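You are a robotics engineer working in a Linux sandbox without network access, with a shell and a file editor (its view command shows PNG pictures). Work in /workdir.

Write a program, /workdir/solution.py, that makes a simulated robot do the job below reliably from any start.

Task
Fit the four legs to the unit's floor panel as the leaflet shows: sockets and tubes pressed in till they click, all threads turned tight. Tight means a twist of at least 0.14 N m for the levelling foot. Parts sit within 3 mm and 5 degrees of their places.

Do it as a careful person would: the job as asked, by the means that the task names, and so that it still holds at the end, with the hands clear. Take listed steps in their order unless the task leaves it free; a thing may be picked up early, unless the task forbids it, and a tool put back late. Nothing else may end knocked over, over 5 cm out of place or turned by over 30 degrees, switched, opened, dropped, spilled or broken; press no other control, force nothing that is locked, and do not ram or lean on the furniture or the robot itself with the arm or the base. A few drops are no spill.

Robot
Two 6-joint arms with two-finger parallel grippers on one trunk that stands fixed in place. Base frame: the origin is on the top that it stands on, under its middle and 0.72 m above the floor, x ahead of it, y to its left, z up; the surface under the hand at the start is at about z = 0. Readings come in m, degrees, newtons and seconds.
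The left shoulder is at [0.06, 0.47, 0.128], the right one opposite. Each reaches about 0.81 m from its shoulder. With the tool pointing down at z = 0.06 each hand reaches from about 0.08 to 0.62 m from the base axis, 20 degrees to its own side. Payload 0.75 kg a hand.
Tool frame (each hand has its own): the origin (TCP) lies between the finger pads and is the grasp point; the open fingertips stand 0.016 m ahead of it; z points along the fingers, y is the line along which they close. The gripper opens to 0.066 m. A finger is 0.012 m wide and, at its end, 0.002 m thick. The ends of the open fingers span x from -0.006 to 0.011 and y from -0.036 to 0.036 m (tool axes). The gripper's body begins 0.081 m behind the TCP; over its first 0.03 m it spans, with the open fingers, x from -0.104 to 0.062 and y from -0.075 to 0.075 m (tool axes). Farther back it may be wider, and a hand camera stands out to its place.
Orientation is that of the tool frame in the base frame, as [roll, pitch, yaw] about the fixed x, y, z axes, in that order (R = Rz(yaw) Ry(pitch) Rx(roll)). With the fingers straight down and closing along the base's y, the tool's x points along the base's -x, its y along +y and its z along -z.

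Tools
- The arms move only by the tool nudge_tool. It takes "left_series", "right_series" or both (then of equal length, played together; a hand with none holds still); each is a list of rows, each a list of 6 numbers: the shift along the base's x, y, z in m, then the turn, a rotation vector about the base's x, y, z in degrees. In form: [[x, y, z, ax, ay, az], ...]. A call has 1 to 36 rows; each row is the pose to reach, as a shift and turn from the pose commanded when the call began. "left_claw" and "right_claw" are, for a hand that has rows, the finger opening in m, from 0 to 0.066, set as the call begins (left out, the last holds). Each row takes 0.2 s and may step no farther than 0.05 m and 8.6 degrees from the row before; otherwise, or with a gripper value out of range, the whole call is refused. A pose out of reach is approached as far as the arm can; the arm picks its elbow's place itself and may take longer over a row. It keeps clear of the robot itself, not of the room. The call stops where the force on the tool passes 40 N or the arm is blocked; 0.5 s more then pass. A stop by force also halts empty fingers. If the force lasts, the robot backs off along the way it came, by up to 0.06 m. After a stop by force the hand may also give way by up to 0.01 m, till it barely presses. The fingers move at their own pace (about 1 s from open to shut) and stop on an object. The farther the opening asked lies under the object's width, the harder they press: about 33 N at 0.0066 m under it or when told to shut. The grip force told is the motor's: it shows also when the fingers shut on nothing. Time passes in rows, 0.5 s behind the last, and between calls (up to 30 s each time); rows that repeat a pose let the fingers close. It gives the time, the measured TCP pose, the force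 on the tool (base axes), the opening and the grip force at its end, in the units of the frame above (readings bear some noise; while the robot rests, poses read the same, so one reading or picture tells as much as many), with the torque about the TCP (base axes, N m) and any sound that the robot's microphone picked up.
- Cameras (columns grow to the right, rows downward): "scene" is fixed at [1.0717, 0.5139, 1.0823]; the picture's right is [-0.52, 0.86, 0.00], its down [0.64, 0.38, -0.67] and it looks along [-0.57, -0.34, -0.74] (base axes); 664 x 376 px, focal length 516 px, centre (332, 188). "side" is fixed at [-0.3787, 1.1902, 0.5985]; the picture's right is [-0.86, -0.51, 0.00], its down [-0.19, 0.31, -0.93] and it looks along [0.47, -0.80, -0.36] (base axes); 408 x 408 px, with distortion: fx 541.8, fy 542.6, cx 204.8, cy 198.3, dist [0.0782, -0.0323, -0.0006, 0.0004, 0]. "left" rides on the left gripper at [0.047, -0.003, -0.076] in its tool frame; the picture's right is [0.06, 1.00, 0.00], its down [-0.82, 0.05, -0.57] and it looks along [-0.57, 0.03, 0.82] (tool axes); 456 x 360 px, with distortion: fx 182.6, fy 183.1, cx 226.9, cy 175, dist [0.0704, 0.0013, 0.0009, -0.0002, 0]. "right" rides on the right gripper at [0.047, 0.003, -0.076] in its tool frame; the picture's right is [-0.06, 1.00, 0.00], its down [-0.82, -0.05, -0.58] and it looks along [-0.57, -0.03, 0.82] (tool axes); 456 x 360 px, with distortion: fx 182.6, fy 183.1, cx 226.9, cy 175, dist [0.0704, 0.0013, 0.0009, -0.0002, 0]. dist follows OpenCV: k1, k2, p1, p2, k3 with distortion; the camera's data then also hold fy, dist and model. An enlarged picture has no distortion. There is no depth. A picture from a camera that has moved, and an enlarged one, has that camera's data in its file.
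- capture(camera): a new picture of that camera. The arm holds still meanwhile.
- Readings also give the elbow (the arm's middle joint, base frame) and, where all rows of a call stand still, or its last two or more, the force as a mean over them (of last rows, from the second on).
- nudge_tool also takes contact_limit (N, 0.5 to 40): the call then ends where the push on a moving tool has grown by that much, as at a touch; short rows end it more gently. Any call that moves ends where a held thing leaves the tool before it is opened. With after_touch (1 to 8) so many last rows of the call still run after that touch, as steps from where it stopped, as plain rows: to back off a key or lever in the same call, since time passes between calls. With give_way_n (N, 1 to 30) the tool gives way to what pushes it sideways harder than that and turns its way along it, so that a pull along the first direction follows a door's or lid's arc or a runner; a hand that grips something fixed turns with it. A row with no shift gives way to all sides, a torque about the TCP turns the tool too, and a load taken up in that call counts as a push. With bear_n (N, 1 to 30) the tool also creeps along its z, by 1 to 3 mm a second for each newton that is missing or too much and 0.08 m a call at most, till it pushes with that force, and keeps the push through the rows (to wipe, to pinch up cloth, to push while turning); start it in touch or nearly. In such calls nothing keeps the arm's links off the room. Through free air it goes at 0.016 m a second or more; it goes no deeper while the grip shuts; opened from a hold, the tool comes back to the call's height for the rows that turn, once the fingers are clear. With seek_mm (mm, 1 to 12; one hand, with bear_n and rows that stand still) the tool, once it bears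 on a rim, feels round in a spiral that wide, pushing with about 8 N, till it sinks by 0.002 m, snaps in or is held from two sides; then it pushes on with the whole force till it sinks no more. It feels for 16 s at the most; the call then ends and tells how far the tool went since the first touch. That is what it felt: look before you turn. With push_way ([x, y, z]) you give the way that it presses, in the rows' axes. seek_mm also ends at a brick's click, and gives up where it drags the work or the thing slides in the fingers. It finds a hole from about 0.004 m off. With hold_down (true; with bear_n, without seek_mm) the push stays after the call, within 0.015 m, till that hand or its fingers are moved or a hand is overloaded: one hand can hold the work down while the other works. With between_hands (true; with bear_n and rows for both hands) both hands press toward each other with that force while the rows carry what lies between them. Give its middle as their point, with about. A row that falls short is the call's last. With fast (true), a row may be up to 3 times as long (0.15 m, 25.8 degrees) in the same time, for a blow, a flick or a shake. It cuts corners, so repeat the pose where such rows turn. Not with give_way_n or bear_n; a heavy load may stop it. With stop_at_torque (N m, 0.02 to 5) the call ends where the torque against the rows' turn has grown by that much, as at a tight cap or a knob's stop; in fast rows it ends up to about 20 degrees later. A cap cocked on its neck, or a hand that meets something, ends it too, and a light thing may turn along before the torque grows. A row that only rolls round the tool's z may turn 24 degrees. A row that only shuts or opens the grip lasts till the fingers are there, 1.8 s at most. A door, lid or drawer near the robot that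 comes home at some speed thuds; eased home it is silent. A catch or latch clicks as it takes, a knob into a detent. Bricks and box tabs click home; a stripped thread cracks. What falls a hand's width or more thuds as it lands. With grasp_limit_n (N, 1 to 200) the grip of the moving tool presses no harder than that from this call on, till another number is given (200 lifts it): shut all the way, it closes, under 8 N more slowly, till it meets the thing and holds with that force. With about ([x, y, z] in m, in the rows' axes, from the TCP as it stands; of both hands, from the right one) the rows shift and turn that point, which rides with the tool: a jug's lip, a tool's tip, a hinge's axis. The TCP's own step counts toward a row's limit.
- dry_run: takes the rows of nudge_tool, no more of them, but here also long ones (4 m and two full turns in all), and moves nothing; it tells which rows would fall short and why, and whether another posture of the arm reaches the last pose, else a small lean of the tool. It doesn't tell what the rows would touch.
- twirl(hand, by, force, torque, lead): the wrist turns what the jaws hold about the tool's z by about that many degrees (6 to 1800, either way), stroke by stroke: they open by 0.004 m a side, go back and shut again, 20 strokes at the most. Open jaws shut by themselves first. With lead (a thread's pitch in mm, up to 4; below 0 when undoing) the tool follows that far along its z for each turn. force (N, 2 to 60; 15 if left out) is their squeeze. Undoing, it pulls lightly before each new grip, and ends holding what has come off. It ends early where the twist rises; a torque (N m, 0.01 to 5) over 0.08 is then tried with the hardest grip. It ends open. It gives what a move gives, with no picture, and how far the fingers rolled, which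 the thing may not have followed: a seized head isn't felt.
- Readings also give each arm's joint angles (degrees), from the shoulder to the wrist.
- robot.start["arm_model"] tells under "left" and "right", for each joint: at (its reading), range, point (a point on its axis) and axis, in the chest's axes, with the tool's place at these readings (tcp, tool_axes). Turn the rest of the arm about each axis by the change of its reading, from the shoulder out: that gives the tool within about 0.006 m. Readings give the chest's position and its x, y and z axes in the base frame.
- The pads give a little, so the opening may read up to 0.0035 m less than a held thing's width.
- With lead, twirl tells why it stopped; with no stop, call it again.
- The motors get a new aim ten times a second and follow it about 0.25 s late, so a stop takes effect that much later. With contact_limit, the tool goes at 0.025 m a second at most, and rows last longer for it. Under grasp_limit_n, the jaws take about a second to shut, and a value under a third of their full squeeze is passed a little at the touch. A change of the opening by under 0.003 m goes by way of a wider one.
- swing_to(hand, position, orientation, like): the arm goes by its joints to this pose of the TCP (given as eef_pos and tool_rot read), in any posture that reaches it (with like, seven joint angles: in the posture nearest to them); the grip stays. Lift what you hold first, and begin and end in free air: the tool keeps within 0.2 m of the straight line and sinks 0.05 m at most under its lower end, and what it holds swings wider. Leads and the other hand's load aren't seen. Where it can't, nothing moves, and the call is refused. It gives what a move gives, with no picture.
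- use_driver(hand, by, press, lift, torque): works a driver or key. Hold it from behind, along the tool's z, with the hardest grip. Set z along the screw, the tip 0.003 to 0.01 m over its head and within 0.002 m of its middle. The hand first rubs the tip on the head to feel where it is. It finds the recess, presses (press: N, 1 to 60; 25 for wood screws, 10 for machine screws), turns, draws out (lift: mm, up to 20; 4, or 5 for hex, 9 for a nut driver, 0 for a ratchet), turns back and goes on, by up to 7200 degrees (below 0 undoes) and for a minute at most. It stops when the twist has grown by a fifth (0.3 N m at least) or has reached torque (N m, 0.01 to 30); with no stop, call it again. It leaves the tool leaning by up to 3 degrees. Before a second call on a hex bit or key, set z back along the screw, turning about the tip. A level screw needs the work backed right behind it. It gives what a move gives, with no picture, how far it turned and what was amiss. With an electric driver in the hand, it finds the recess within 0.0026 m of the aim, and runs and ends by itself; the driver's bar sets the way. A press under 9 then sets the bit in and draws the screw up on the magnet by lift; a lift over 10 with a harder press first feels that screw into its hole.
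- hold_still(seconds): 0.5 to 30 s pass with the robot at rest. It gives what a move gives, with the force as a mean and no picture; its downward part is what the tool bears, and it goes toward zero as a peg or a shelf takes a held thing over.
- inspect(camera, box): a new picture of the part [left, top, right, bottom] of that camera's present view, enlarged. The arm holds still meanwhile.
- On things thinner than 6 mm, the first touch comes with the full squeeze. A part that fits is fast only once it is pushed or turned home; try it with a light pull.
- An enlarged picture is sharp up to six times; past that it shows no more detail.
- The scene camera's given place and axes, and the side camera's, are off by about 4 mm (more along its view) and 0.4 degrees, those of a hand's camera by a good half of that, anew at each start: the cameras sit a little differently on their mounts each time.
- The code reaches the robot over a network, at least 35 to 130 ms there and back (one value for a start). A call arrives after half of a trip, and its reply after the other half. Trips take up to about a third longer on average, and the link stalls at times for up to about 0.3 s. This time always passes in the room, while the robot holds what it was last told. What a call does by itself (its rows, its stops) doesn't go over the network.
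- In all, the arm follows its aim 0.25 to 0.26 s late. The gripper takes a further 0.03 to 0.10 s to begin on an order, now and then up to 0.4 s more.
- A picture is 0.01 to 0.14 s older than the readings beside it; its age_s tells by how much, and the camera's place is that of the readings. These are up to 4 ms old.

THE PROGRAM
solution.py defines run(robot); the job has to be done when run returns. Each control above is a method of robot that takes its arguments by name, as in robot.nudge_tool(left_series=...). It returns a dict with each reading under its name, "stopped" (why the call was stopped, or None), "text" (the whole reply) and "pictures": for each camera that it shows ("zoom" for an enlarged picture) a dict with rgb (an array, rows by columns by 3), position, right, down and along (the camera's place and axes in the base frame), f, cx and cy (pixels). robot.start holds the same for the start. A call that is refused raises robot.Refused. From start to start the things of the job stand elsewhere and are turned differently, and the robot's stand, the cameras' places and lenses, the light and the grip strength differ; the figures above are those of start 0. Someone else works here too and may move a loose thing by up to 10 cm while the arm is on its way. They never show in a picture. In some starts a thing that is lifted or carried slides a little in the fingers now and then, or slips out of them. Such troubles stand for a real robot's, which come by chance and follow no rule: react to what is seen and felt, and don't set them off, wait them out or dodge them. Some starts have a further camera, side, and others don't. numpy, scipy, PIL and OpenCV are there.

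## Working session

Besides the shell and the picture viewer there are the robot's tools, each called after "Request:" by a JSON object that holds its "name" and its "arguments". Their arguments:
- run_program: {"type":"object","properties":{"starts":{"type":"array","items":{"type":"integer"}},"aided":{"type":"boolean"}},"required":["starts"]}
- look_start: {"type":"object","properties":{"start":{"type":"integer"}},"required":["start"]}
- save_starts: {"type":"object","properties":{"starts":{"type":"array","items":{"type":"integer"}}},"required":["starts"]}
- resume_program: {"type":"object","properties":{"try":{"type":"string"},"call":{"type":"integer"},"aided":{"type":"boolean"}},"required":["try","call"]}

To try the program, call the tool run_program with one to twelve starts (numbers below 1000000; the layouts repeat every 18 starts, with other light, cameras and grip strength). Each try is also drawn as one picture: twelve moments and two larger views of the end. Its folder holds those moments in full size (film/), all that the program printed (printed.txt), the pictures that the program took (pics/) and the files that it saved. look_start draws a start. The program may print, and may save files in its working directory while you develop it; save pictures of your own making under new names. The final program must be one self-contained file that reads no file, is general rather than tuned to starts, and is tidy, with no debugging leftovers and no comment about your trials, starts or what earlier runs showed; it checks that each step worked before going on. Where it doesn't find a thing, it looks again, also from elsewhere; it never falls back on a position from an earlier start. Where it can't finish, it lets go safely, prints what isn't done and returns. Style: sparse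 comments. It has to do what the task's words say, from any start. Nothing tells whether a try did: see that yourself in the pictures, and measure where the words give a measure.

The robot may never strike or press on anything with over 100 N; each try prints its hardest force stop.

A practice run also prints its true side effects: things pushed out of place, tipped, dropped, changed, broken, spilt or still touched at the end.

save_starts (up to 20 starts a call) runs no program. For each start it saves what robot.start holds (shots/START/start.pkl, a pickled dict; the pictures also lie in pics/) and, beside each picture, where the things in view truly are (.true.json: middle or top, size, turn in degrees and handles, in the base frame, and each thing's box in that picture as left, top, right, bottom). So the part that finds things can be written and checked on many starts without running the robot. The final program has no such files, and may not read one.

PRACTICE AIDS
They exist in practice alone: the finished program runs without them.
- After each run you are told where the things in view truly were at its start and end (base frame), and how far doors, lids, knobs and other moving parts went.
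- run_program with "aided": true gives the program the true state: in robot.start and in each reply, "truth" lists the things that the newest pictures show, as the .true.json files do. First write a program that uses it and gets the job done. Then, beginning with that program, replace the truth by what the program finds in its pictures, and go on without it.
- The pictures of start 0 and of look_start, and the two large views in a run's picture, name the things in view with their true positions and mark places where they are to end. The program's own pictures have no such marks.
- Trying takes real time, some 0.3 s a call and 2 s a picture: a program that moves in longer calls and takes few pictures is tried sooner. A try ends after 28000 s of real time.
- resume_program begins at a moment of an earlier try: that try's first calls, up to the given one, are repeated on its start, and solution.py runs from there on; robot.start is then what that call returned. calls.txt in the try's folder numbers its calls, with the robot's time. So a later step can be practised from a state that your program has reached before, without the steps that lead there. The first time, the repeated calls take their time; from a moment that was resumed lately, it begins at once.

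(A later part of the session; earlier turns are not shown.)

```bash
cd /workdir; ls; ls src dev; wc -l src/*; cat build.sh res.sh; cat src/a_geom.py src/b_parts.py
```

```text
build.sh
dev
mont.py
pics
res.sh
runs
shots
solution.py
src
start0
dev:
cmp.py
cover.py
dims.py
dims2.py
dl.py
e1.py
e2.py
e3.py
e4.py
e5.py
e6.py
e7.py
e8.py
fing.py
fing2.py
fing3.py
held.py
kin0.py
lay.py
lib.py
logwrap.py
mv.py
pic.py
pnp0.py
prep.py
rings.py
rp5.py
rp6.py
src_v1
stiff.py
stiff2.py
t1.py
tdet.py
tpanel.py
tr.py

src:
a_geom.py
b_parts.py
c_vision.py
d_arm.py
e_world.py
f_job.py
  102 src/a_geom.py
   70 src/b_parts.py
  284 src/c_vision.py
  271 src/d_arm.py
  139 src/e_world.py
  418 src/f_job.py
 1284 total
#!/bin/bash
# build.sh [final | extra files]
cd /workdir
if [ "$1" = final ]; then cat src/*.py | grep -v '#D$' > solution.py; else cat src/*.py dev/logwrap.py "$@" > solution.py; fi
python3 -c "import solution"
#!/bin/bash
echo "def main(robot): restore(robot,'$1',$2).go_on()" > /tmp/res.py; /workdir/build.sh /tmp/res.py
from collections import namedtuple
from itertools import permutations, product

import cv2
import numpy as np
from numpy.linalg import inv, norm

DEG = np.pi / 180
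MM = 1e-3
UP = np.array([0.0, 0.0, 1.0])
DOWNWARD = np.diag([-1.0, 1.0, -1.0])


# Geometry

def turn(v):
    return cv2.Rodrigues(np.asarray(v, float))[0]


def rx(a):
    return turn([a, 0, 0])


def ry(a):
    return turn([0, a, 0])


def rz(a):
    return turn([0, 0, a])


def turn_vector(R):
    v = np.array([R[2, 1] - R[1, 2], R[0, 2] - R[2, 0], R[1, 0] - R[0, 1]]) / 2
    return v if np.trace(R) > 2.9999 else cv2.Rodrigues(np.ascontiguousarray(R))[0].ravel()


def turn_onto(a, b):
    v = np.cross(a, b)
    return turn(v / max(norm(v), 1e-12) * np.arctan2(norm(v), a @ b))


def wrap(a, period=2 * np.pi):
    return (a + period / 2) % period - period / 2


def pose(p=(0, 0, 0), R=np.eye(3)):
    T = np.eye(4)
    T[:3, :3], T[:3, 3] = R, p
    return T


def raised(T, dz):
    return pose(UP * dz) @ T


def apply(T, points):
    return points @ T[:3, :3].T + T[:3, 3]


def moved(T, x):
    return pose(T[:3, 3] + x[:3], turn(x[3:]) @ T[:3, :3])


def between(A, B):
    """The shift and turn that take pose A to pose B."""
    return np.r_[B[:3, 3] - A[:3, 3], turn_vector(B[:3, :3] @ A[:3, :3].T)]


def spread(xy, z, tilt, yaw):
    """Covariance of a pose, from deviations in mm and degrees."""
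    return np.diag([xy * MM, xy * MM, z * MM, tilt * DEG, tilt * DEG, yaw * DEG]) ** 2


def spread_in(frame, shifts, turns, at):
    """Covariance of the pose at, which shifts (mm) and turns (degrees) along and round the frame's axes."""
    G = np.kron(np.eye(2), frame[:3, :3])
    G[:3, 3:] = np.cross(frame[:3, :3].T, at[:3, 3] - frame[:3, 3]).T
    G *= np.r_[np.multiply(shifts, MM), np.multiply(turns, DEG)]
    return G @ G.T


def tilt_of(T):
    return np.arccos(np.clip(T[2, 2], -1, 1))


def yaw_of(T):
    return np.arctan2(T[1, 0], T[0, 0])


def flat(points):
    """Places on the table are complex numbers."""
    return points[..., 0] + 1j * points[..., 1]


def solid(places, z=0.0):
    return np.stack([places.real, places.imag, z + 0 * places.real], -1)


def flat_distance(A, B):
    return norm(A[:2, 3] - B[:2, 3])


# The parts, as convex pieces (mm); each one's origin is under its middle

SQUARE = np.array([[1, 1], [-1, 1], [-1, -1], [1, -1]])
WHITE, BLUE, BLACK = range(3)


def lathe(*profile, at=(0, 0), sides=48):
    a = np.arange(sides) * 2 * np.pi / sides
    return MM * np.vstack([np.c_[at[0] + r * np.cos(a), at[1] + r * np.sin(a), np.full(sides, z)] for r, z in profile])


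def plate(half, low, high, bevel):
    inner = half - bevel
    rings = [(inner, inner, low), (inner, inner, high)]
    rings += [(x, y, z) for x, y in ((half, inner), (inner, half)) for z in (low + bevel, high - bevel)]
    return MM * np.array([[sx * x, sy * y, z] for sx, sy in SQUARE for x, y, z in rings])


PIECES = {
    "socket": [lathe((21.5, 15), (21.5, 39.6), (21.1, 40)), plate(25.8, 10, 15.6, 1)]
    + [lathe((3, 0), (4.25, 1.3), (4.25, 11), at=16 * s, sides=16) for s in SQUARE],
    "tube": [lathe((14.8, 0), (16.2, 1.5), (16.2, 24.4)), lathe((19.1, 24.4), (19.1, 28)),
             lathe((17.2, 28), (17.2, 70.4)), lathe((14.6, 70), (14.6, 88), (12.7, 90))],
    "foot": [lathe((19.2, 0), (19.2, 24)), lathe((27.3, 24), (27.3, 34.5), (26, 36))],
}
KINDS = tuple(PIECES)
BORE = {"socket": (16.9, 38.2), "tube": (10.9, 89.8), "foot": (14.6, 0)}
SEAT = {"socket": 0.008, "tube": 0.024, "foot": 0.094}
ENTRY = {"socket": 0.010, "tube": 0.024, "foot": 0.020}
THREAD_LENGTH, PITCH = 0.013, 0.003
SHOWING = {"socket": slice(2), "tube": slice(1, 4), "foot": slice(2)}
COLOUR = {"socket": BLUE, "tube": BLACK, "foot": BLACK}
HEIGHT = {"socket": 0.040, "tube": 0.090, "foot": 0.036}
GRIP_HEIGHT = {"socket": 0.0345, "tube": 0.047, "foot": 0.034}
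GRIP_WIDTH = {"socket": 0.0426, "tube": 0.0344, "foot": 0.0546}

PANEL_HALF = np.array([0.182, 0.125])
PANEL_TOP = 0.018
CORNERS = SQUARE * [0.140, 0.080]
HOLES = SQUARE * 0.016
HOLE_RADIUS = 0.005

# A finger's cross sections: z, the two ends in x, the inner and outer face in y
FINGER = MM * np.array([[15.6, -2, 7.2, -0.2, 1.3], [-10, -11, 12.5, 2.6, 11.5], [-38, -21, 19, 5.6, 24],
                        [-46, -24, 25.5, 6.3, 26], [-56, -27, 23, 7, 30], [-60, -19, 19, 7, 30], [-75, -19, 15, 7, 30]])
BODY = np.array([[x, y, -0.081] for x in np.linspace(-0.104, 0.062, 9) for y in np.linspace(-0.075, 0.075, 9)])

Part = namedtuple("Part", "kind T")


def finger_pieces(T, gap):
    rings = [[[x, gap / 2 + y, z] for x in ends for y in (inner, outer)] for z, *ends, inner, outer in FINGER]
    return [apply(T, np.vstack(pair) * [1, side, 1]) for pair in zip(rings, rings[1:]) for side in (1, -1)]


def pieces_at(kind, T):
    return [apply(T, piece) for piece in PIECES[kind]]


def post_round(kind, T):
    """An upright cylinder that holds the part: its x, y, radius and top."""
    points = np.vstack(pieces_at(kind, T))
    middle = apply(T, UP * HEIGHT[kind] / 2)
    return [*middle[:2], np.abs(flat(points - middle)).max(), points[:, 2].max()]


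def seat(panel, corner, kind):
    return panel @ pose([*CORNERS[corner], SEAT[kind]])
```

```bash
cd /workdir; cat src/c_vision.py
```

```text
# Pictures

def camera_pose(picture):
    U, _, V = np.linalg.svd(np.c_[picture["right"], picture["down"], picture["along"]])
    return pose(picture["position"], U @ V)


def sample(image, uv):
    flat = np.nan_to_num(uv.reshape(-1, 2) - 0.5, nan=-9.0).astype("f4")
    grid = np.resize(flat, (len(flat) // 1024 + 1, 1024, 2))
    values = cv2.remap(image, grid, None, cv2.INTER_LINEAR)
    return values.reshape(-1, *image.shape[2:])[:len(flat)].reshape(*uv.shape[:-1], *image.shape[2:])


class View:
    """A picture and the pose it was taken from. In each of its layers one colour of part stands out."""

    def __init__(self, picture, T):
        self.T = T
        self.focal = np.array([picture["f"], picture.get("fy", picture["f"])])
        self.centre = np.array([picture["cx"], picture["cy"]])
        self.dist = picture.get("dist", np.zeros(5))
        self.rgb = rgb = picture["rgb"].astype("f4")
        self.size = np.array(rgb.shape[1::-1])
        grey = rgb.mean(2)
        self.layers = np.dstack([grey, rgb[..., 2] - 1.25 * rgb[..., 0], -0.5 * (grey + rgb.max(2))])
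        self.covered = np.zeros(grey.shape, "u1")

    def project(self, points):
        c = (points - self.T[:3, 3]) @ self.T[:3, :3]
        xy = c[..., :2] / np.where(c[..., 2:] > 0.004, c[..., 2:], np.nan)
        r2 = np.minimum((xy ** 2).sum(-1, keepdims=True), 4.0)
        k1, k2, p1, p2, k3 = self.dist
        p = np.array([p2, p1])
        return self.centre + self.focal * (xy * (1 + r2 * (k1 + r2 * (k2 + r2 * k3)) + 2 * (xy @ p)[..., None]) + r2 * p)

    def slopes(self, points, origin):
        """How the points' pixels change as their body shifts, and turns about origin: n x 2 x 6."""
        uv = self.project(points)
        G = np.stack([self.project(points + 1e-5 * e) - uv for e in np.eye(3)], -1) / 1e-5
        return np.concatenate([G, np.cross((points - origin)[:, None], G)], -1)

    def shows(self, uv, border=3):
        return ((uv > border) & (uv < self.size - border)).all(-1) & (sample(self.covered, uv) == 0)

    def mask(self, pieces, grow=0):
        image = np.zeros_like(self.covered)
        for piece in pieces:
            uv = self.project(piece)
            if np.isfinite(uv).all():
                hull = cv2.convexHull(np.clip(16 * (uv - 0.5), -3e5, 3e5).astype("i4"))
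                cv2.fillConvexPoly(image, hull, 255, shift=4)
        return cv2.dilate(image, np.ones((2 * grow + 1,) * 2, "u1"))


NO_EDGES = np.zeros((0, 6))


def outline(view, pieces, layer):
    """Edges along a silhouette: rows of a point, the way in the picture in which the layer falls, and the layer."""
    pixels = [view.project(piece) for piece in pieces]
    everything = np.vstack(pixels)
    if not np.isfinite(everything).all():
        return NO_EDGES
    step = max(1.5, min(np.ptp(everything, axis=0).max(), 500) / 60)
    rows = []
    for piece, uv in zip(pieces, pixels):
        ring = cv2.convexHull(uv.astype("f4"), returnPoints=False).ravel()
        ring = np.r_[ring, ring[0]]
        sides = np.diff(uv[ring], axis=0)
        lengths = norm(sides, axis=1) + 1e-9
        ends = np.cumsum(lengths)
        along = np.arange(step / 2, ends[-1], step)
        i = np.searchsorted(ends, along)
        back = ((ends[i] - along) / lengths[i])[:, None]
        points = piece[ring[i]] * back + piece[ring[i + 1]] * (1 - back)
        rows.append(np.c_[points, sides[i, ::-1] * [1, -1] / lengths[i, None], np.full(len(i), layer)])
    rows = np.vstack(rows)
    return rows[sample(view.mask(pieces), view.project(rows[:, :3]) + 2 * rows[:, 3:5]) < 64]


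def flat_edges(view, T, points, falling):
    """Edges in a level face of the body at T that is brighter than what lies in the falling direction."""
    points = apply(T, points)
    side = view.project(points + 1e-4 * np.cross(UP, falling) @ T[:3, :3].T) - view.project(points)
    side *= np.sign((view.T[:3, 3] - points) @ T[:3, 2])[:, None]
    rows = np.c_[points, side[:, ::-1] * [-1, 1] / norm(side, axis=1)[:, None], np.full(len(points), WHITE)]
    return rows[np.isfinite(rows).all(1)]


def hole_edges(view, T, middle, radius, count):
    circle = lathe((1 / MM, 0), sides=count)
    return flat_edges(view, T, middle + radius * circle, -circle)


def part_edges(view, kind, T, showing=slice(None)):
    edges = outline(view, pieces_at(kind, T)[showing], COLOUR[kind])
    radius, z = MM * np.array(BORE[kind])
    eye = apply(inv(T), view.T[:3, 3]) - UP * z
    if len(edges) and eye[2] * (1 if z else -1) > 0.5 * norm(eye):
        edges = np.vstack([edges, hole_edges(view, T, UP * z, radius, len(edges) // 3 + 1)])
    return edges


def panel_edges(view, T, open_corners):
    """The holes, and those borders of the top that have no white face under them."""
    eye = apply(inv(T), view.T[:3, 3])
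    edges = [hole_edges(view, T, np.r_[CORNERS[corner] + hole, PANEL_TOP], HOLE_RADIUS, 12)
             for corner in open_corners for hole in HOLES]
    for axis in (0, 1):
        along = np.arange(0.004 - PANEL_HALF[1 - axis], PANEL_HALF[1 - axis] - 0.003, 0.004)[:, None]
        for way in np.eye(3)[axis] * [[1], [-1]]:
            if axis == 0 or eye @ way < PANEL_HALF[axis]:
                edges.append(flat_edges(view, T, way * PANEL_HALF[axis] + along * np.eye(3)[1 - axis] + UP * PANEL_TOP, way))
    return np.vstack(edges)


def unit_edges(view, T, fitted):
    """The panel with the parts that are fitted at each corner."""
    edges = panel_edges(view, T, [corner for corner in range(4) if not fitted[corner]])
    for level, kind in enumerate(KINDS):
        for corner in np.flatnonzero(np.array(fitted) > level):
            pieces = pieces_at(kind, seat(T, corner, kind))[SHOWING[kind]]
            edges = edges[sample(view.mask(pieces, 2), view.project(edges[:, :3])) == 0]
            edges = np.vstack([edges, outline(view, pieces, COLOUR[kind])])
    return edges


def visible(view, edges):
    return edges[view.shows(view.project(edges[:, :3]))]


def directions(view, layer, blur):
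    """Which way a layer falls at each pixel, as vectors that are near unit length at clear edges."""
    smooth = cv2.GaussianBlur(view.layers[..., layer], (0, 0), blur)
    fall = np.dstack([cv2.Sobel(smooth, -1, 1, 0), cv2.Sobel(smooth, -1, 0, 1)]) * (-2.5 * blur / 8)
    faint = 4 + 0.12 * cv2.GaussianBlur(view.layers[..., WHITE], (0, 0), blur)
    return (fall / np.hypot(norm(fall, axis=2), faint)[..., None] * (view.covered == 0)[..., None]).astype("f4")


def search(view, edges, T, cov, draws=1200):
    """Coarse alignment: the shift and turn, drawn from cov, that best lays the edges on the picture's."""
    rng = np.random.default_rng(0)
    uv = view.project(edges[:, :3])
    edges = edges[((uv > -30) & (uv < view.size + 30)).all(1)]
    edges = edges[rng.permutation(len(edges))[:250]]
    if len(edges) < 10:
        return np.zeros(6)
    root = np.linalg.cholesky(cov)
    uv, A = view.project(edges[:, :3]), view.slopes(edges[:, :3], T[:3, 3]) @ root
    stiffness, modes = np.linalg.eigh(np.einsum("nij,nik->jk", A, A) / len(A))
    reach = np.sqrt(stiffness[-1])
    if reach < 1.0:
        return np.zeros(6)
    X = np.vstack([np.zeros(6), 1.3 * rng.normal(size=(draws, 6))])
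    for blur in np.clip(reach / 5, 1.2, 6) * np.array([1, 1, 0.8, 0.6, 0.45, 0.35]):
        shifted = uv + np.einsum("nij,kj->kni", A, X)
        score = -0.004 * len(edges) * (X ** 2).sum(1)
        for layer in np.unique(edges[:, 5]).astype(int):
            own = edges[:, 5] == layer
            match = (sample(directions(view, layer, max(blur, 1.0)), shifted[:, own]) * edges[own, 3:5]).sum(-1)
            score += (np.maximum(match, 0) ** 3).sum(1)
        best = X[np.argsort(-score)[:12]]
        steps = rng.normal(size=(300, 6)) * np.minimum(0.5, blur / np.sqrt(np.abs(stiffness) + 1e-9)) @ modes.T
        X = np.vstack([best, np.repeat(best, 25, 0) + steps * rng.uniform(0.3, 1.2, (300, 1))])
    return root @ best[0]


def edge_offsets(view, edges, span):
    """How far out from each edge point the picture's edge lies, and a weight for how clear it is."""
    s = np.arange(-span - 1, span + 1.1, 0.5)
    line = view.project(edges[:, :3])[:, None] + s[:, None] * edges[:, None, 3:5]
    across = edges[:, None, [4, 3]] * [1, -1]
    values = sum(sample(view.layers, line + k * across) for k in (-0.8, 0, 0.8)) / 3
    n = np.arange(len(edges))
    profile = values[n, :, edges[:, 5].astype(int)]
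    fall = (profile[:, :-4] + profile[:, 1:-3] - profile[:, 3:-1] - profile[:, 4:]) / 2
    fall *= view.shows(line[:, 2:-2], 2.5)
    s = s[2:-2]
    peak = (fall * np.exp(-0.5 * (s / span) ** 2)).argmax(1)
    k = np.clip(peak, 1, len(s) - 2)
    a, b, c = fall[n, k - 1], fall[n, k], fall[n, k + 1]
    offset = s[k] + 0.5 * np.clip(0.5 * (a - c) / np.minimum(a - 2 * b + c, -1e-6), -1, 1)
    clear = b / (3 + 0.05 * values[n, k + 2, WHITE])
    return offset, np.clip((clear - 1) / 2, 0, 1) * (peak == k)


class Fit:
    """The pose near T (covariance cov) at which edges_at(pose) lie on the picture's edges."""

    def __init__(self, view, edges_at, T, cov):
        self.shift, self.cov, self.found, self.support = search(view, edges_at(T), T, cov), cov, 0, 0.0
        prior = inv(cov)
        scale = max(1.0, view.focal[0] / norm(view.T[:3, 3] - T[:3, 3]) / 2500)
        for span in (5, 3, 2, 2):
            self.T = moved(T, self.shift)
            edges = visible(view, edges_at(self.T))
            self.shown = len(edges)
            if self.shown < 10:
                self.found, self.support = 0, 0.0
                return
            offset, clear = edge_offsets(view, edges, round(span * scale))
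            A = np.einsum("ni,nij->nj", edges[:, 3:5], view.slopes(edges[:, :3], self.T[:3, 3]))
            trust = min(1.0, 60 / (clear.sum() + 1)) / (0.35 * scale) ** 2
            step = np.zeros(6)
            for width in np.geomspace(span * 0.6, 0.5, 6) * scale:
                weight = trust * clear / (1 + ((offset - A @ step) / width) ** 2) ** 1.5
                self.cov = inv(A.T @ (A * weight[:, None]) + prior)
                step = self.cov @ (A.T @ (weight * offset) - prior @ self.shift)
            self.shift = between(T, moved(self.T, step))
        self.T = moved(T, self.shift)
        self.edges, self.matched = edges, (clear > 0.1) & (np.abs(offset - A @ step) < scale)
        self.found, self.support = int(self.matched.sum()), float(self.matched.mean())


def fit_part(view, kind, starts, cov):
    fits = [Fit(view, lambda T: part_edges(view, kind, T), start, cov) for start in starts]
    return max(fits, key=lambda fit: fit.support * (fit.found > 40))


def grid(step, x=(-0.02, 0.7), y=(-0.72, 0.72)):
    return np.arange(*x, step)[:, None] + 1j * np.arange(*y, step)


class Plan(View):
    """A view redrawn as if the camera looked straight down, to scan the table in."""

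    def __init__(self, view, cell, blur):
        ground = grid(cell, (-0.2, 0.9), (-0.9, 0.9))
        uv = view.project(solid(ground))
        self.cell, self.first, self.eye, self.height = cell, ground[0, 0], flat(view.T[:3, 3]), view.T[2, 3]
        centre = (self.eye - self.first) / cell
        picture = {"rgb": sample(view.rgb, uv), "f": self.height / cell, "cx": centre.imag + 0.5, "cy": centre.real + 0.5}
        super().__init__(picture, pose(view.T[:3, 3], [[0, 1, 0], [1, 0, 0], [0, 0, -1]]))
        self.covered = cv2.dilate(np.pad(~view.shows(uv)[1:-1, 1:-1], 1, constant_values=True).astype("u1"), None)
        self.falls = np.array([flat(directions(self, layer, blur)[..., ::-1]) for layer in range(3)])

    def cells(self, places, z):
        at = (self.eye - self.first + (places - self.eye) * (self.height / (self.height - z))) / self.cell + 0.5 + 0.5j
        return np.clip(at.real, 0, self.size[1] - 1).astype(int), np.clip(at.imag, 0, self.size[0] - 1).astype(int)

    def scan(self, edges, places, turns, floors=0.0):
        """Of edges that are turned and set at each place: what share matches, and what share is in view."""
        i, j = self.cells(places[:, None] + turns[:, None] * flat(edges), edges[:, 2] + floors)
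        match = (self.falls[edges[:, 5].astype(int), i, j] * np.conj(turns[:, None] * flat(edges[:, [4, 3]]))).real
        return (np.maximum(match, 0) ** 4).mean(1), (self.covered[i, j] == 0).mean(1)


def panel_guesses(view, count):
    plan = Plan(view, 0.005, 1.6)
    along = np.linspace(-0.95, 0.95, 12)
    edges = np.array([[*(PANEL_HALF * (way + s * np.abs(way[::-1]))), PANEL_TOP, *way[::-1], WHITE]
                      for way in np.vstack([np.eye(2), -np.eye(2)]) for s in along])
    places, yaws = grid(0.012, (0.08, 0.6), (-0.5, 0.5)).ravel(), np.arange(0, 180, 4) * DEG
    scans = [plan.scan(edges, places, np.full(len(places), np.exp(1j * yaw))) for yaw in yaws]
    score = np.array([match - 0.3 * shown for match, shown in scans])
    for _ in range(count):
        k, n = np.unravel_index(score.argmax(), score.shape)
        yield score[k, n], np.array([places[n].real, places[n].imag, yaws[k]])
        score[np.ix_(np.abs(wrap(yaws - yaws[k], np.pi)) < 0.3, np.abs(places - places[n]) < 0.05)] = -1




TABLE = grid(0.004)


def evidence_in(view, floors):
    """For each kind of part and place on the table, how well the view shows such a part standing there."""
    plan = Plan(view, 0.002, 1.1)
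    out = TABLE - plan.eye
    rings = (np.abs(out) / 0.02).astype(int)
    evidence = np.zeros((len(KINDS), *TABLE.shape), "f4")
    for ring in range(int(plan.height / 0.017)):
        own, middle = rings == ring, plan.eye + 0.02 * (ring + 0.5)
        for level, kind in enumerate(KINDS):
            scores = []
            for yaw in np.arange(0, 90, 15 if kind == "socket" else 90) * DEG:
                T = pose(solid(middle), rz(yaw))
                edges = outline(plan, pieces_at(kind, T), COLOUR[kind])[::2] - np.r_[T[:3, 3], 0, 0, 0]
                match, shown = plan.scan(edges, TABLE[own], np.exp(1j * np.angle(out[own])), floors[own, None])
                scores.append((match - 0.3 * shown) * shown)
            evidence[level][own] = np.max(scores, 0)
    return np.array([0.7 * cv2.dilate(layer, None) + 0.3 * layer for layer in evidence])
```

```bash
cd /workdir; cat src/d_arm.py
```

```text
# What is known of the arms' and cameras' errors and of the panel's place

ELBOW_OFFSET, UPPER_ARM, FOREARM, WRIST_TO_TCP = 0.05955, 0.3, 0.3, 0.2
WRIST_REACH = 0.6
STIFFNESS = np.array([60, 240, 230, 25, 80, 10])
HANDS = ("left", "right")
OPEN, FULL_GRIP = 0.066, 200


class Belief:
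    """A Kalman filter over named groups of unknowns."""

    def __init__(self):
        self.x, self.P, self.slots, self.prior = np.zeros(0), np.zeros((0, 0)), {}, {}

    def add(self, name, deviations):
        n, self.prior[name] = len(self.x), np.diag(np.square(deviations))
        self.slots[name] = slot = slice(n, n + len(deviations))
        self.x, self.P = np.pad(self.x, (0, len(deviations))), np.pad(self.P, (0, len(deviations)))
        self.P[slot, slot] = self.prior[name]

    def __getitem__(self, name):
        return self.x[self.slots[name]]

    def deviations(self, name):
        return np.sqrt(self.P.diagonal()[self.slots[name]])

    def fade(self, name, keep):
        slot = self.slots[name]
        self.x[slot] *= keep
        self.P[slot] *= keep
        self.P[:, slot] *= keep
        self.P[slot, slot] += (1 - keep ** 2) * self.prior[name]

    def loosen(self, name, deviations):
        slot = self.slots[name]
        self.P[slot, slot] += np.diag(np.square(deviations))

    def slopes(self, function):
        """How the pose that function gives depends on the unknowns."""
        T, H = function(), np.zeros((6, len(self.x)))
        for i in range(len(self.x)):
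            self.x[i] += 1e-4
            H[:, i] = between(T, function()) / 1e-4
            self.x[i] -= 1e-4
        return H

    def update(self, H, before, fit):
        gain = self.P @ H.T @ inv(before)
        self.x += gain @ fit.shift
        self.P -= gain @ (before - fit.cov) @ gain.T
        self.P = (self.P + self.P.T) / 2


# Arms

class Setback(Exception):
    """A step did not work."""


class Arm:
    """One arm. Poses are true ones; its joints' errors, sag and friction are allowed for here."""

    def __init__(self, robot, hand, belief):
        self.robot, self.hand, self.belief = robot, hand, belief
        start = robot.start
        self.shoulder = np.add(start["chest position"], start["arm_model"][hand]["point"][1])
        self.signs = np.where([1, 0, 0, 1, 0, 1], np.sign(start["arm_model"][hand]["axis"][0][2]), 1)
        self.q = self.command = self.held = None
        self.read(start)
        self.mount = inv(self.forward(self.q)) @ camera_pose(start["pictures"][hand])
        self.lag, self.push = np.zeros(6), np.zeros(3)
        self.band = np.array([0.31, 0.56, 0.55, 0.21, 0.17, 0.36]) * DEG
        belief.add((hand, "joints"), np.array([1, 1, 1, 2, 2, 3]) * DEG)
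        belief.add((hand, "flex"), [0.02, 0.02, 0.02, 0.003, 0.003, 0.003])
        belief.add((hand, "base"), np.sqrt(spread(2.5, 2, 0.15, 0.1).diagonal()))
        belief.add((hand, "local"), np.sqrt(spread(0.6, 0.6, 0.12, 0.12).diagonal()))
        belief.add((hand, "camera"), np.sqrt(spread(2.5, 2.5, 0.3, 0.3).diagonal()))

    def forward(self, q):
        base = rz(q[0])
        elbow = base @ ry(q[1] + q[2])
        R = elbow @ rz(q[3]) @ ry(q[4]) @ rz(q[5])
        wrist = self.shoulder + base @ ry(q[1]) @ [ELBOW_OFFSET, 0, UPPER_ARM] + FOREARM * elbow[:, 2]
        return pose(wrist + WRIST_TO_TCP * R[:, 2], R)

    def jacobian(self, q):
        T = self.forward(q)
        return np.array([between(T, self.forward(q + 1e-4 * e)) for e in np.eye(6)]).T / 1e-4

    def wrist(self, T):
        return T[:3, 3] - WRIST_TO_TCP * T[:3, 2] - self.shoulder

    def inverse(self, T):
        w = self.wrist(T)
        upper, slant = np.hypot(ELBOW_OFFSET, UPPER_ARM), np.arctan2(ELBOW_OFFSET, UPPER_ARM)
        bend = np.arccos(np.clip((w @ w - upper ** 2 - FOREARM ** 2) / (2 * upper * FOREARM), -1, 1))
        lift = np.arctan2(norm(w[:2]), w[2]) - np.arctan2(FOREARM * np.sin(bend), upper + FOREARM * np.cos(bend))
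        swing = np.arctan2(w[1], w[0])
        R = (rz(swing) @ ry(lift + bend)).T @ T[:3, :3]
        return np.array([swing, lift - slant, bend + slant, np.arctan2(R[1, 2], R[0, 2]),
                         np.arccos(np.clip(R[2, 2], -1, 1)), np.arctan2(R[2, 1], -R[2, 0])])

    @staticmethod
    def levers(q):
        return ELBOW_OFFSET * np.cos(q[1]) + UPPER_ARM * np.sin(q[1]), FOREARM * np.sin(q[1] + q[2])

    def true_pose(self, q):
        joints, flex, base, local = (self.belief[self.hand, name] for name in ("joints", "flex", "base", "local"))
        upper, fore = self.levers(q)
        give = [flex[3] * q[0], flex[0] * upper + flex[1] * fore, flex[2] * fore, 0, flex[4] * (q[4] - 1.5), flex[5] * q[5]]
        return moved(moved(pose(), base) @ self.forward(q + joints + give), local)

    def joints_for(self, T):
        q = self.inverse(T)
        for _ in range(4):
            q = self.inverse(moved(self.forward(q), between(self.true_pose(q), T)))
        return q

    @property
    def T(self):
        return self.true_pose(self.q)

    def camera(self):
        return self.T @ moved(self.mount, self.belief[self.hand, "camera"])

    def sag(self, q):
        upper, fore = self.levers(q)
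        return np.array([0, 3.3 * upper + 2.25 * fore, 1.52 * fore, 0, 0.1, 0]) * DEG

    def read(self, reply):
        roll, pitch, yaw = np.radians(reply[self.hand + "_tool_rot"])
        T = pose(reply[self.hand + "_eef_pos"], rz(yaw) @ ry(pitch) @ rx(roll))
        if self.q is not None:
            way = between(self.forward(self.q), T)
            self.belief.fade((self.hand, "local"), np.exp(-norm(way[:3]) / 0.2 - norm(way[3:])))
        q = np.radians(np.delete(reply[self.hand + "_joint angles"], 2)) * self.signs
        weights = np.array([6, 6, 6, 1, 1, 1])
        J = self.jacobian(q) * weights[:, None]
        self.q = q + inv(J.T @ J + np.eye(6)) @ J.T @ (between(self.forward(q), T) * weights)
        self.gap, self.reply = reply[self.hand + "_finger_gap"], reply

    def within_reach(self, T, held=np.eye(4)):
        """The hand's pose that puts what it holds at T, leaning toward the shoulder as far as the arm's length asks."""
        axis = np.cross(T[:3, 3] - self.shoulder, UP)
        for _ in range(180):
            if norm(self.wrist(T @ inv(held))) <= WRIST_REACH + 1e-6:
                break
            T = moved(T, np.r_[0, 0, 0, 0.25 * DEG * axis / norm(axis)])
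        return T @ inv(held)

    def distance(self, T):
        return abs(flat(T[:3, 3] - self.shoulder))

    def polar(self, T):
        out = T[:3, 3] - self.shoulder
        swing = np.arctan2(out[1], out[0])
        R = rz(-swing) @ T[:3, :3]
        lean = turn_onto(-UP, R[:, 2])
        return np.r_[swing, norm(out[:2]), T[2, 3], yaw_of(lean.T @ R @ DOWNWARD), turn_vector(lean)[:2]]

    def from_polar(self, swing, radius, z, roll=0.0, lean_x=0.0, lean_y=0.0):
        position = self.shoulder * [1, 1, 0] + rz(swing) @ [radius, 0, z]
        return pose(position, rz(swing) @ turn([lean_x, lean_y, 0]) @ rz(roll) @ DOWNWARD)

    def path(self, targets, speed):
        """Poses 0.2 s apart through the targets, round the shoulder, easing in and out."""
        knots = np.array([self.polar(T) for T in [self.T, *targets]])
        d = np.diff(knots, axis=0)
        length = np.sqrt((d[:, 0] * np.maximum(knots[1:, 1], knots[:-1, 1])) ** 2 + d[:, 1] ** 2 + d[:, 2] ** 2)
        angle = np.abs(d[:, 0] + d[:, 3]) + norm(d[:, 4:], axis=1)
        at = np.r_[0, np.cumsum(np.maximum(length / (0.2 * speed), angle / (7 * DEG)) + 1e-6)]
        rows = int(np.ceil(at[-1] + 1.6))
        pace = np.minimum(1, np.minimum(0.5 + 0.5 * np.arange(rows), 0.25 + 0.4 * np.arange(rows)[::-1]))
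        times = np.cumsum(pace) / pace.sum() * at[-1]
        return [self.within_reach(self.from_polar(*(np.interp(t, at, k) for k in knots.T))) for t in times]

    def resting(self, q):
        """The commanded joint angles at which the arm stays at q without straining against its friction."""
        return q - self.sag(q) + self.lag

    def anchor(self):
        """Command the pose where the arm is, so that the command is known."""
        T = self.forward(self.resting(self.q))
        angles = np.arctan2(T[2, 1], T[2, 2]), -np.arcsin(T[2, 0]), yaw_of(T)
        self.read(self.robot.swing_to(hand=self.hand, position=T[:3, 3].tolist(), orientation=np.degrees(angles).tolist(),
                                      like=self.reply[self.hand + "_joint angles"]))
        self.command = T

    def nudge(self, rows, claw=None, **options):
        """Play rows; says whether all of them were played."""
        if claw is not None:
            options[self.hand + "_claw"] = claw
        self.read(self.robot.nudge_tool(**self.series(rows), **options))
        if self.reply["stopped"] or "out of reach" in self.reply["text"]:
            self.command = None
            return False
        if self.command is not None:
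            self.command = moved(self.command, rows[-1])
        return True

    def series(self, rows):
        return {self.hand + "_series": (np.array(rows) / [1, 1, 1, DEG, DEG, DEG]).tolist()}

    def send(self, joint_commands, claw=None):
        steps = [self.command]
        for T in map(self.forward, joint_commands):
            way = between(steps[-1], T)
            n = int(max(norm(way[:3]) / 0.048, norm(way[3:]) / (8.4 * DEG))) + 1
            steps += [moved(T, -way * i / n) for i in reversed(range(n))]
        del steps[0]
        while steps:
            rows = np.array([between(self.command, T) for T in steps[:36]])
            rows = rows[np.cumsum(norm(rows[:, 3:], axis=1) > 160 * DEG) == 0]
            if not self.nudge(rows, claw):
                raise Setback(f"the {self.hand} arm was stopped: {self.reply['stopped'] or 'out of reach'}")
            del steps[:len(rows)]

    def can_follow(self, targets):
        poses = self.path(targets, 0.2)
        poses = poses[::-(len(poses) // 36 + 1)][::-1]
        rows = [between(self.command, self.forward(self.resting(self.joints_for(T)))) for T in poses]
        return "fall short" not in self.robot.dry_run(**self.series(rows))["text"]

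    def move(self, *targets, speed=0.2, claw=None):
        self.push = 0.0
        Q = np.array([self.q] + [self.joints_for(T) for T in self.path(targets, speed)])
        leads = [np.clip((Q[i] - Q[max(0, i - 3)]) / (0.08 * DEG), -1, 1) for i in range(1, len(Q))]
        commands = [self.resting(q) + self.band * lead for q, lead in zip(Q[1:], leads)]
        self.send(commands + [commands[-1], commands[-1], self.resting(Q[-1])], claw)
        self.robot.log[-1][2]['mv'] = (self.hand, Q, leads[-1], self.q, self.lag.copy(), self.band.copy())  #D
        short = np.clip(Q[-1] - self.q, -0.3 * DEG, 0.3 * DEG) * (np.abs(Q[-1] - Q[max(0, len(Q) - 5)]) > DEG)
        self.lag += 0.2 * short
        self.band = np.maximum(self.band + 0.1 * short * leads[-1], 0)

    def settle(self, target, tolerance=0.0008):
        """Take out what the last move left of its error."""
        aim = target
        for _ in range(3):
            if flat_distance(self.T, target) > tolerance or abs(self.T - target)[2, 3] > 0.0025:
                dbg('   settle', between(target, self.T)[:3] * 1e3)  #D
                self.move(aim, speed=0.05)
                aim = moved(aim, 0.7 * between(self.T, target))

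    def bear(self, target, force, rows=3):
        """Go straight to the target while the downward push on what is met there grows to the given force."""
        start, way = self.T, between(self.T, target)
        lead = np.clip((self.joints_for(raised(target, -0.001)) - self.q) / (0.08 * DEG), -1, 1) * (force > 0)
        commands = []
        for share in np.r_[np.arange(1, rows + 1) / rows, 1, 1]:
            q = self.joints_for(moved(start, way * share))
            wind_up = -self.jacobian(q)[2] * (self.push + share * (force - self.push)) / STIFFNESS
            commands.append(self.resting(q) + self.band * lead + wind_up)
        self.push = force
        self.send(commands)

    def roll(self, angle, step, pitch=0.0, **options):
        """Turn the last joint alone, following a thread; says whether it went all the way."""
        n = int(abs(angle) / step) + 1
        whole = np.kron([pitch * angle / (2 * np.pi), angle], self.command[:3, 2])
        return self.nudge([whole * (i + 1) / n for i in range(n)], **options)

    def grip(self, opening, force=FULL_GRIP):
        self.nudge([np.zeros(6)], opening, grasp_limit_n=force)

    def back_off(self, height):
        """Rise from wherever a stop has left the arm."""
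        T = self.forward(self.q)
        way = between(T, self.within_reach(raised(T, height)))
        self.nudge([way * share for share in np.linspace(0.2, 1, 5)])
        self.anchor()
```

```bash
cd /workdir; cat src/e_world.py
```

```text
# The work place

TRUNK = [0, 0, 0.05, 0.12]
CLUTTER_TOP = 0.19


class World:
    def __init__(self, robot):
        self.robot, self.belief = robot, Belief()
        self.arms = {hand: Arm(robot, hand, self.belief) for hand in HANDS}
        self.lenses = robot.start["pictures"]
        self.fixed = [name for name in self.lenses if name not in HANDS]
        for name in self.fixed:
            self.belief.add(name, np.sqrt(spread(6, 6, 0.5, 0.5).diagonal()))
        self.belief.add("panel", [0.015, 0.015, 3 * DEG])
        self.fitted, self.loose = [0] * 4, []
        self.clutter = np.zeros(TABLE.shape, "f4")

    @property
    def panel(self):
        x, y, yaw = self.belief["panel"]
        return pose([x, y, 0], rz(yaw))

    def camera(self, name):
        return self.arms[name].camera() if name in HANDS else moved(camera_pose(self.lenses[name]), self.belief[name])

    def view_of(self, name, picture):
        view = View(picture, self.camera(name))
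        view.name = name
        if name in HANDS:
            arm = self.arms[name]
            margin = 0.008 + 25 * self.belief.deviations((name, "camera"))[:3].max()
            view.covered = view.mask(finger_pieces(arm.T, arm.gap), round(view.focal[0] * margin))
        return view

    def look(self, name, points=None):
        """A new picture, enlarged to the given points."""
        if points is not None:
            lens = View(self.lenses[name], self.camera(name))
            uv = lens.project(points)
            low, high = np.clip(uv.min(0), 0, lens.size), np.clip(uv.max(0), 0, lens.size)
            part = max(((high - low) / lens.size).max(), 1 / 6)
            if np.isfinite(uv).all() and part < 0.8:
                half = part * lens.size / 2
                middle = np.clip((low + high) / 2, half, lens.size - half)
                box = np.r_[middle - half, middle + half].round().astype(int).tolist()
                return self.view_of(name, self.robot.inspect(camera=name, box=box)["pictures"]["zoom"])
        return self.view_of(name, self.robot.capture(camera=name)["pictures"][name])

    def sight_panel(self, view):
        """Correct the belief by where the view shows the panel, if it does."""
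        view.T = self.camera(view.name)
        H = self.belief.slopes(lambda: view.T @ inv(self.camera(view.name)) @ self.panel)
        cov = H @ self.belief.P @ H.T
        cov += spread_in(view.T, [0.3] * 3, [0.06 if view.name in HANDS else 0.01] * 3, self.panel)
        fit = Fit(view, lambda T: unit_edges(view, T, self.fitted), self.panel, cov)
        fit.surprise = np.sqrt(fit.shift @ inv(cov) @ fit.shift)
        needed = 0.85 if fit.found < 70 else 0.65 if view.name in HANDS else 0.45
        fit.good = fit.found > 20 and fit.support > needed and fit.surprise < 5
        if fit.good:
            self.belief.update(H, cov, fit)
            view.T = self.panel @ inv(fit.T) @ view.T
        return fit

    def spot_panel(self, views):
        """Search the views for the panel, wherever it lies; says whether they show it beyond doubt."""
        belief, yaw = self.belief, yaw_of(self.panel)
        before, trials = (belief.x, belief.P), []
        guesses = sorted((guess for view in views for guess in panel_guesses(view, 3)), key=lambda guess: -guess[0])
        for _, (x, y, angle) in guesses[:6]:
            belief.x, belief.P = before[0].copy(), before[1].copy()
            belief.fade("panel", 0)
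            belief["panel"][:] = x, y, yaw + wrap(angle - yaw, np.pi)
            fits = [self.sight_panel(view) for view in views]
            fits = [fit if fit.good else self.sight_panel(view) for fit, view in zip(fits, views)]
            seen = np.vstack([NO_EDGES[:, :3]] + [apply(inv(fit.T), fit.edges[fit.matched, :3]) for fit in fits if fit.good])
            corners = sum((norm(seen[:, :2] - corner, axis=1) < 0.038).sum() > 25 for corner in CORNERS)
            trials.append((len(seen) * (corners >= 2), belief.x, belief.P))
            if corners == 4:
                break
        evidence, belief.x, belief.P = max([(0, *before)] + trials, key=lambda trial: trial[0])
        return evidence > 0



    def off_panel(self, places):
        return (np.abs(apply(inv(self.panel), solid(places))[..., :2]) - PANEL_HALF).max(-1)

    def standing(self, place):
        return pose(solid(place, PANEL_TOP * (self.off_panel(place) < 0)))

    def take_stock(self, views):
        """Renew the list of loose parts. Those that the views don't cover are taken to stand where they stood."""
        evidence = sum(evidence_in(view, PANEL_TOP * (self.off_panel(TABLE) < 0)) for view in views)
        for kind, T in self.loose:
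            evidence[KINDS.index(kind)] += 0.35 * np.exp(-(np.abs(TABLE - flat(T[:3, 3])) / 0.02) ** 2)
        for corner in np.flatnonzero(self.fitted):
            evidence[:, np.abs(TABLE - flat(seat(self.panel, corner, "socket")[:3, 3])) < 0.045] = 0
        missing = [sum(count <= level for count in self.fitted) for level in range(len(KINDS))]
        self.loose = []
        while True:
            evidence[np.equal(missing, 0)] = 0
            level, i, j = np.unravel_index(evidence.argmax(), evidence.shape)
            if evidence[level, i, j] < 0.22:
                return
            self.loose.append(Part(KINDS[level], self.standing(TABLE[i, j])))
            missing[level] -= 1
            evidence[:, np.abs(TABLE - TABLE[i, j]) < 0.038] = 0

    def map_clutter(self, views):
        """Mark where the table is hidden by other things than the job's."""
        off, bare = self.off_panel(TABLE), np.zeros(TABLE.shape, bool)
        for hand in HANDS:
            own = [(view, view.project(solid(TABLE))) for view in views if view.name == hand]
            colours = np.array([np.log(sample(view.rgb, uv) + 5) for view, uv in own])
            shown = np.array([view.shows(uv) for view, uv in own])
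            colours -= np.median(colours[shown & (off > 0.02) & (off < 0.06)], 0)
            for alike in shown & (np.abs(colours.mean(-1) + 0.15) < 0.55) & (np.ptp(colours, axis=-1) < 0.2):
                bare |= cv2.morphologyEx(alike.astype("u1"), cv2.MORPH_OPEN, np.ones((9, 9))) > 0
        for part in self.loose:
            bare |= np.abs(TABLE - flat(part.T[:3, 3])) < 0.045
        hidden = cv2.morphologyEx((~bare & (off > 0.015)).astype("f4"), cv2.MORPH_OPEN, np.ones((4, 4)))
        self.clutter = cv2.GaussianBlur(hidden, (0, 0), 2)

    def posts(self):
        """Upright cylinders round the parts and the robot's own feet."""
        legs = [Part(KINDS[count - 1], seat(self.panel, corner, KINDS[count - 1]))
                for corner, count in enumerate(self.fitted) if count]
        own = [TRUNK] + [[*arm.shoulder[:2], 0.05, arm.shoulder[2]] for arm in self.arms.values()]
        return np.array([post_round(*part) for part in self.loose + legs] + own)

    def crowding(self, posts, T):
        """How badly an open hand at T crowds the posts and the clutter."""
        fingers = np.array(finger_pieces(T, OPEN))
        points = np.vstack([*fingers, fingers[:, 1::2].mean(1), apply(T, BODY)])
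        room = np.maximum(np.abs(flat(points)[:, None] - flat(posts)) - posts[:, 2], points[:, 2:] - posts[:, 3]).min(0)
        cells = (flat(points) - TABLE[0, 0]) / abs(TABLE[1, 0] - TABLE[0, 0])
        under = sample(self.clutter, np.c_[cells.imag, cells.real]) * (points[:, 2] < CLUTTER_TOP)
        return (np.clip(1 - room / 0.015, 0, 3) ** 2).sum() + 10 * under.mean()
```

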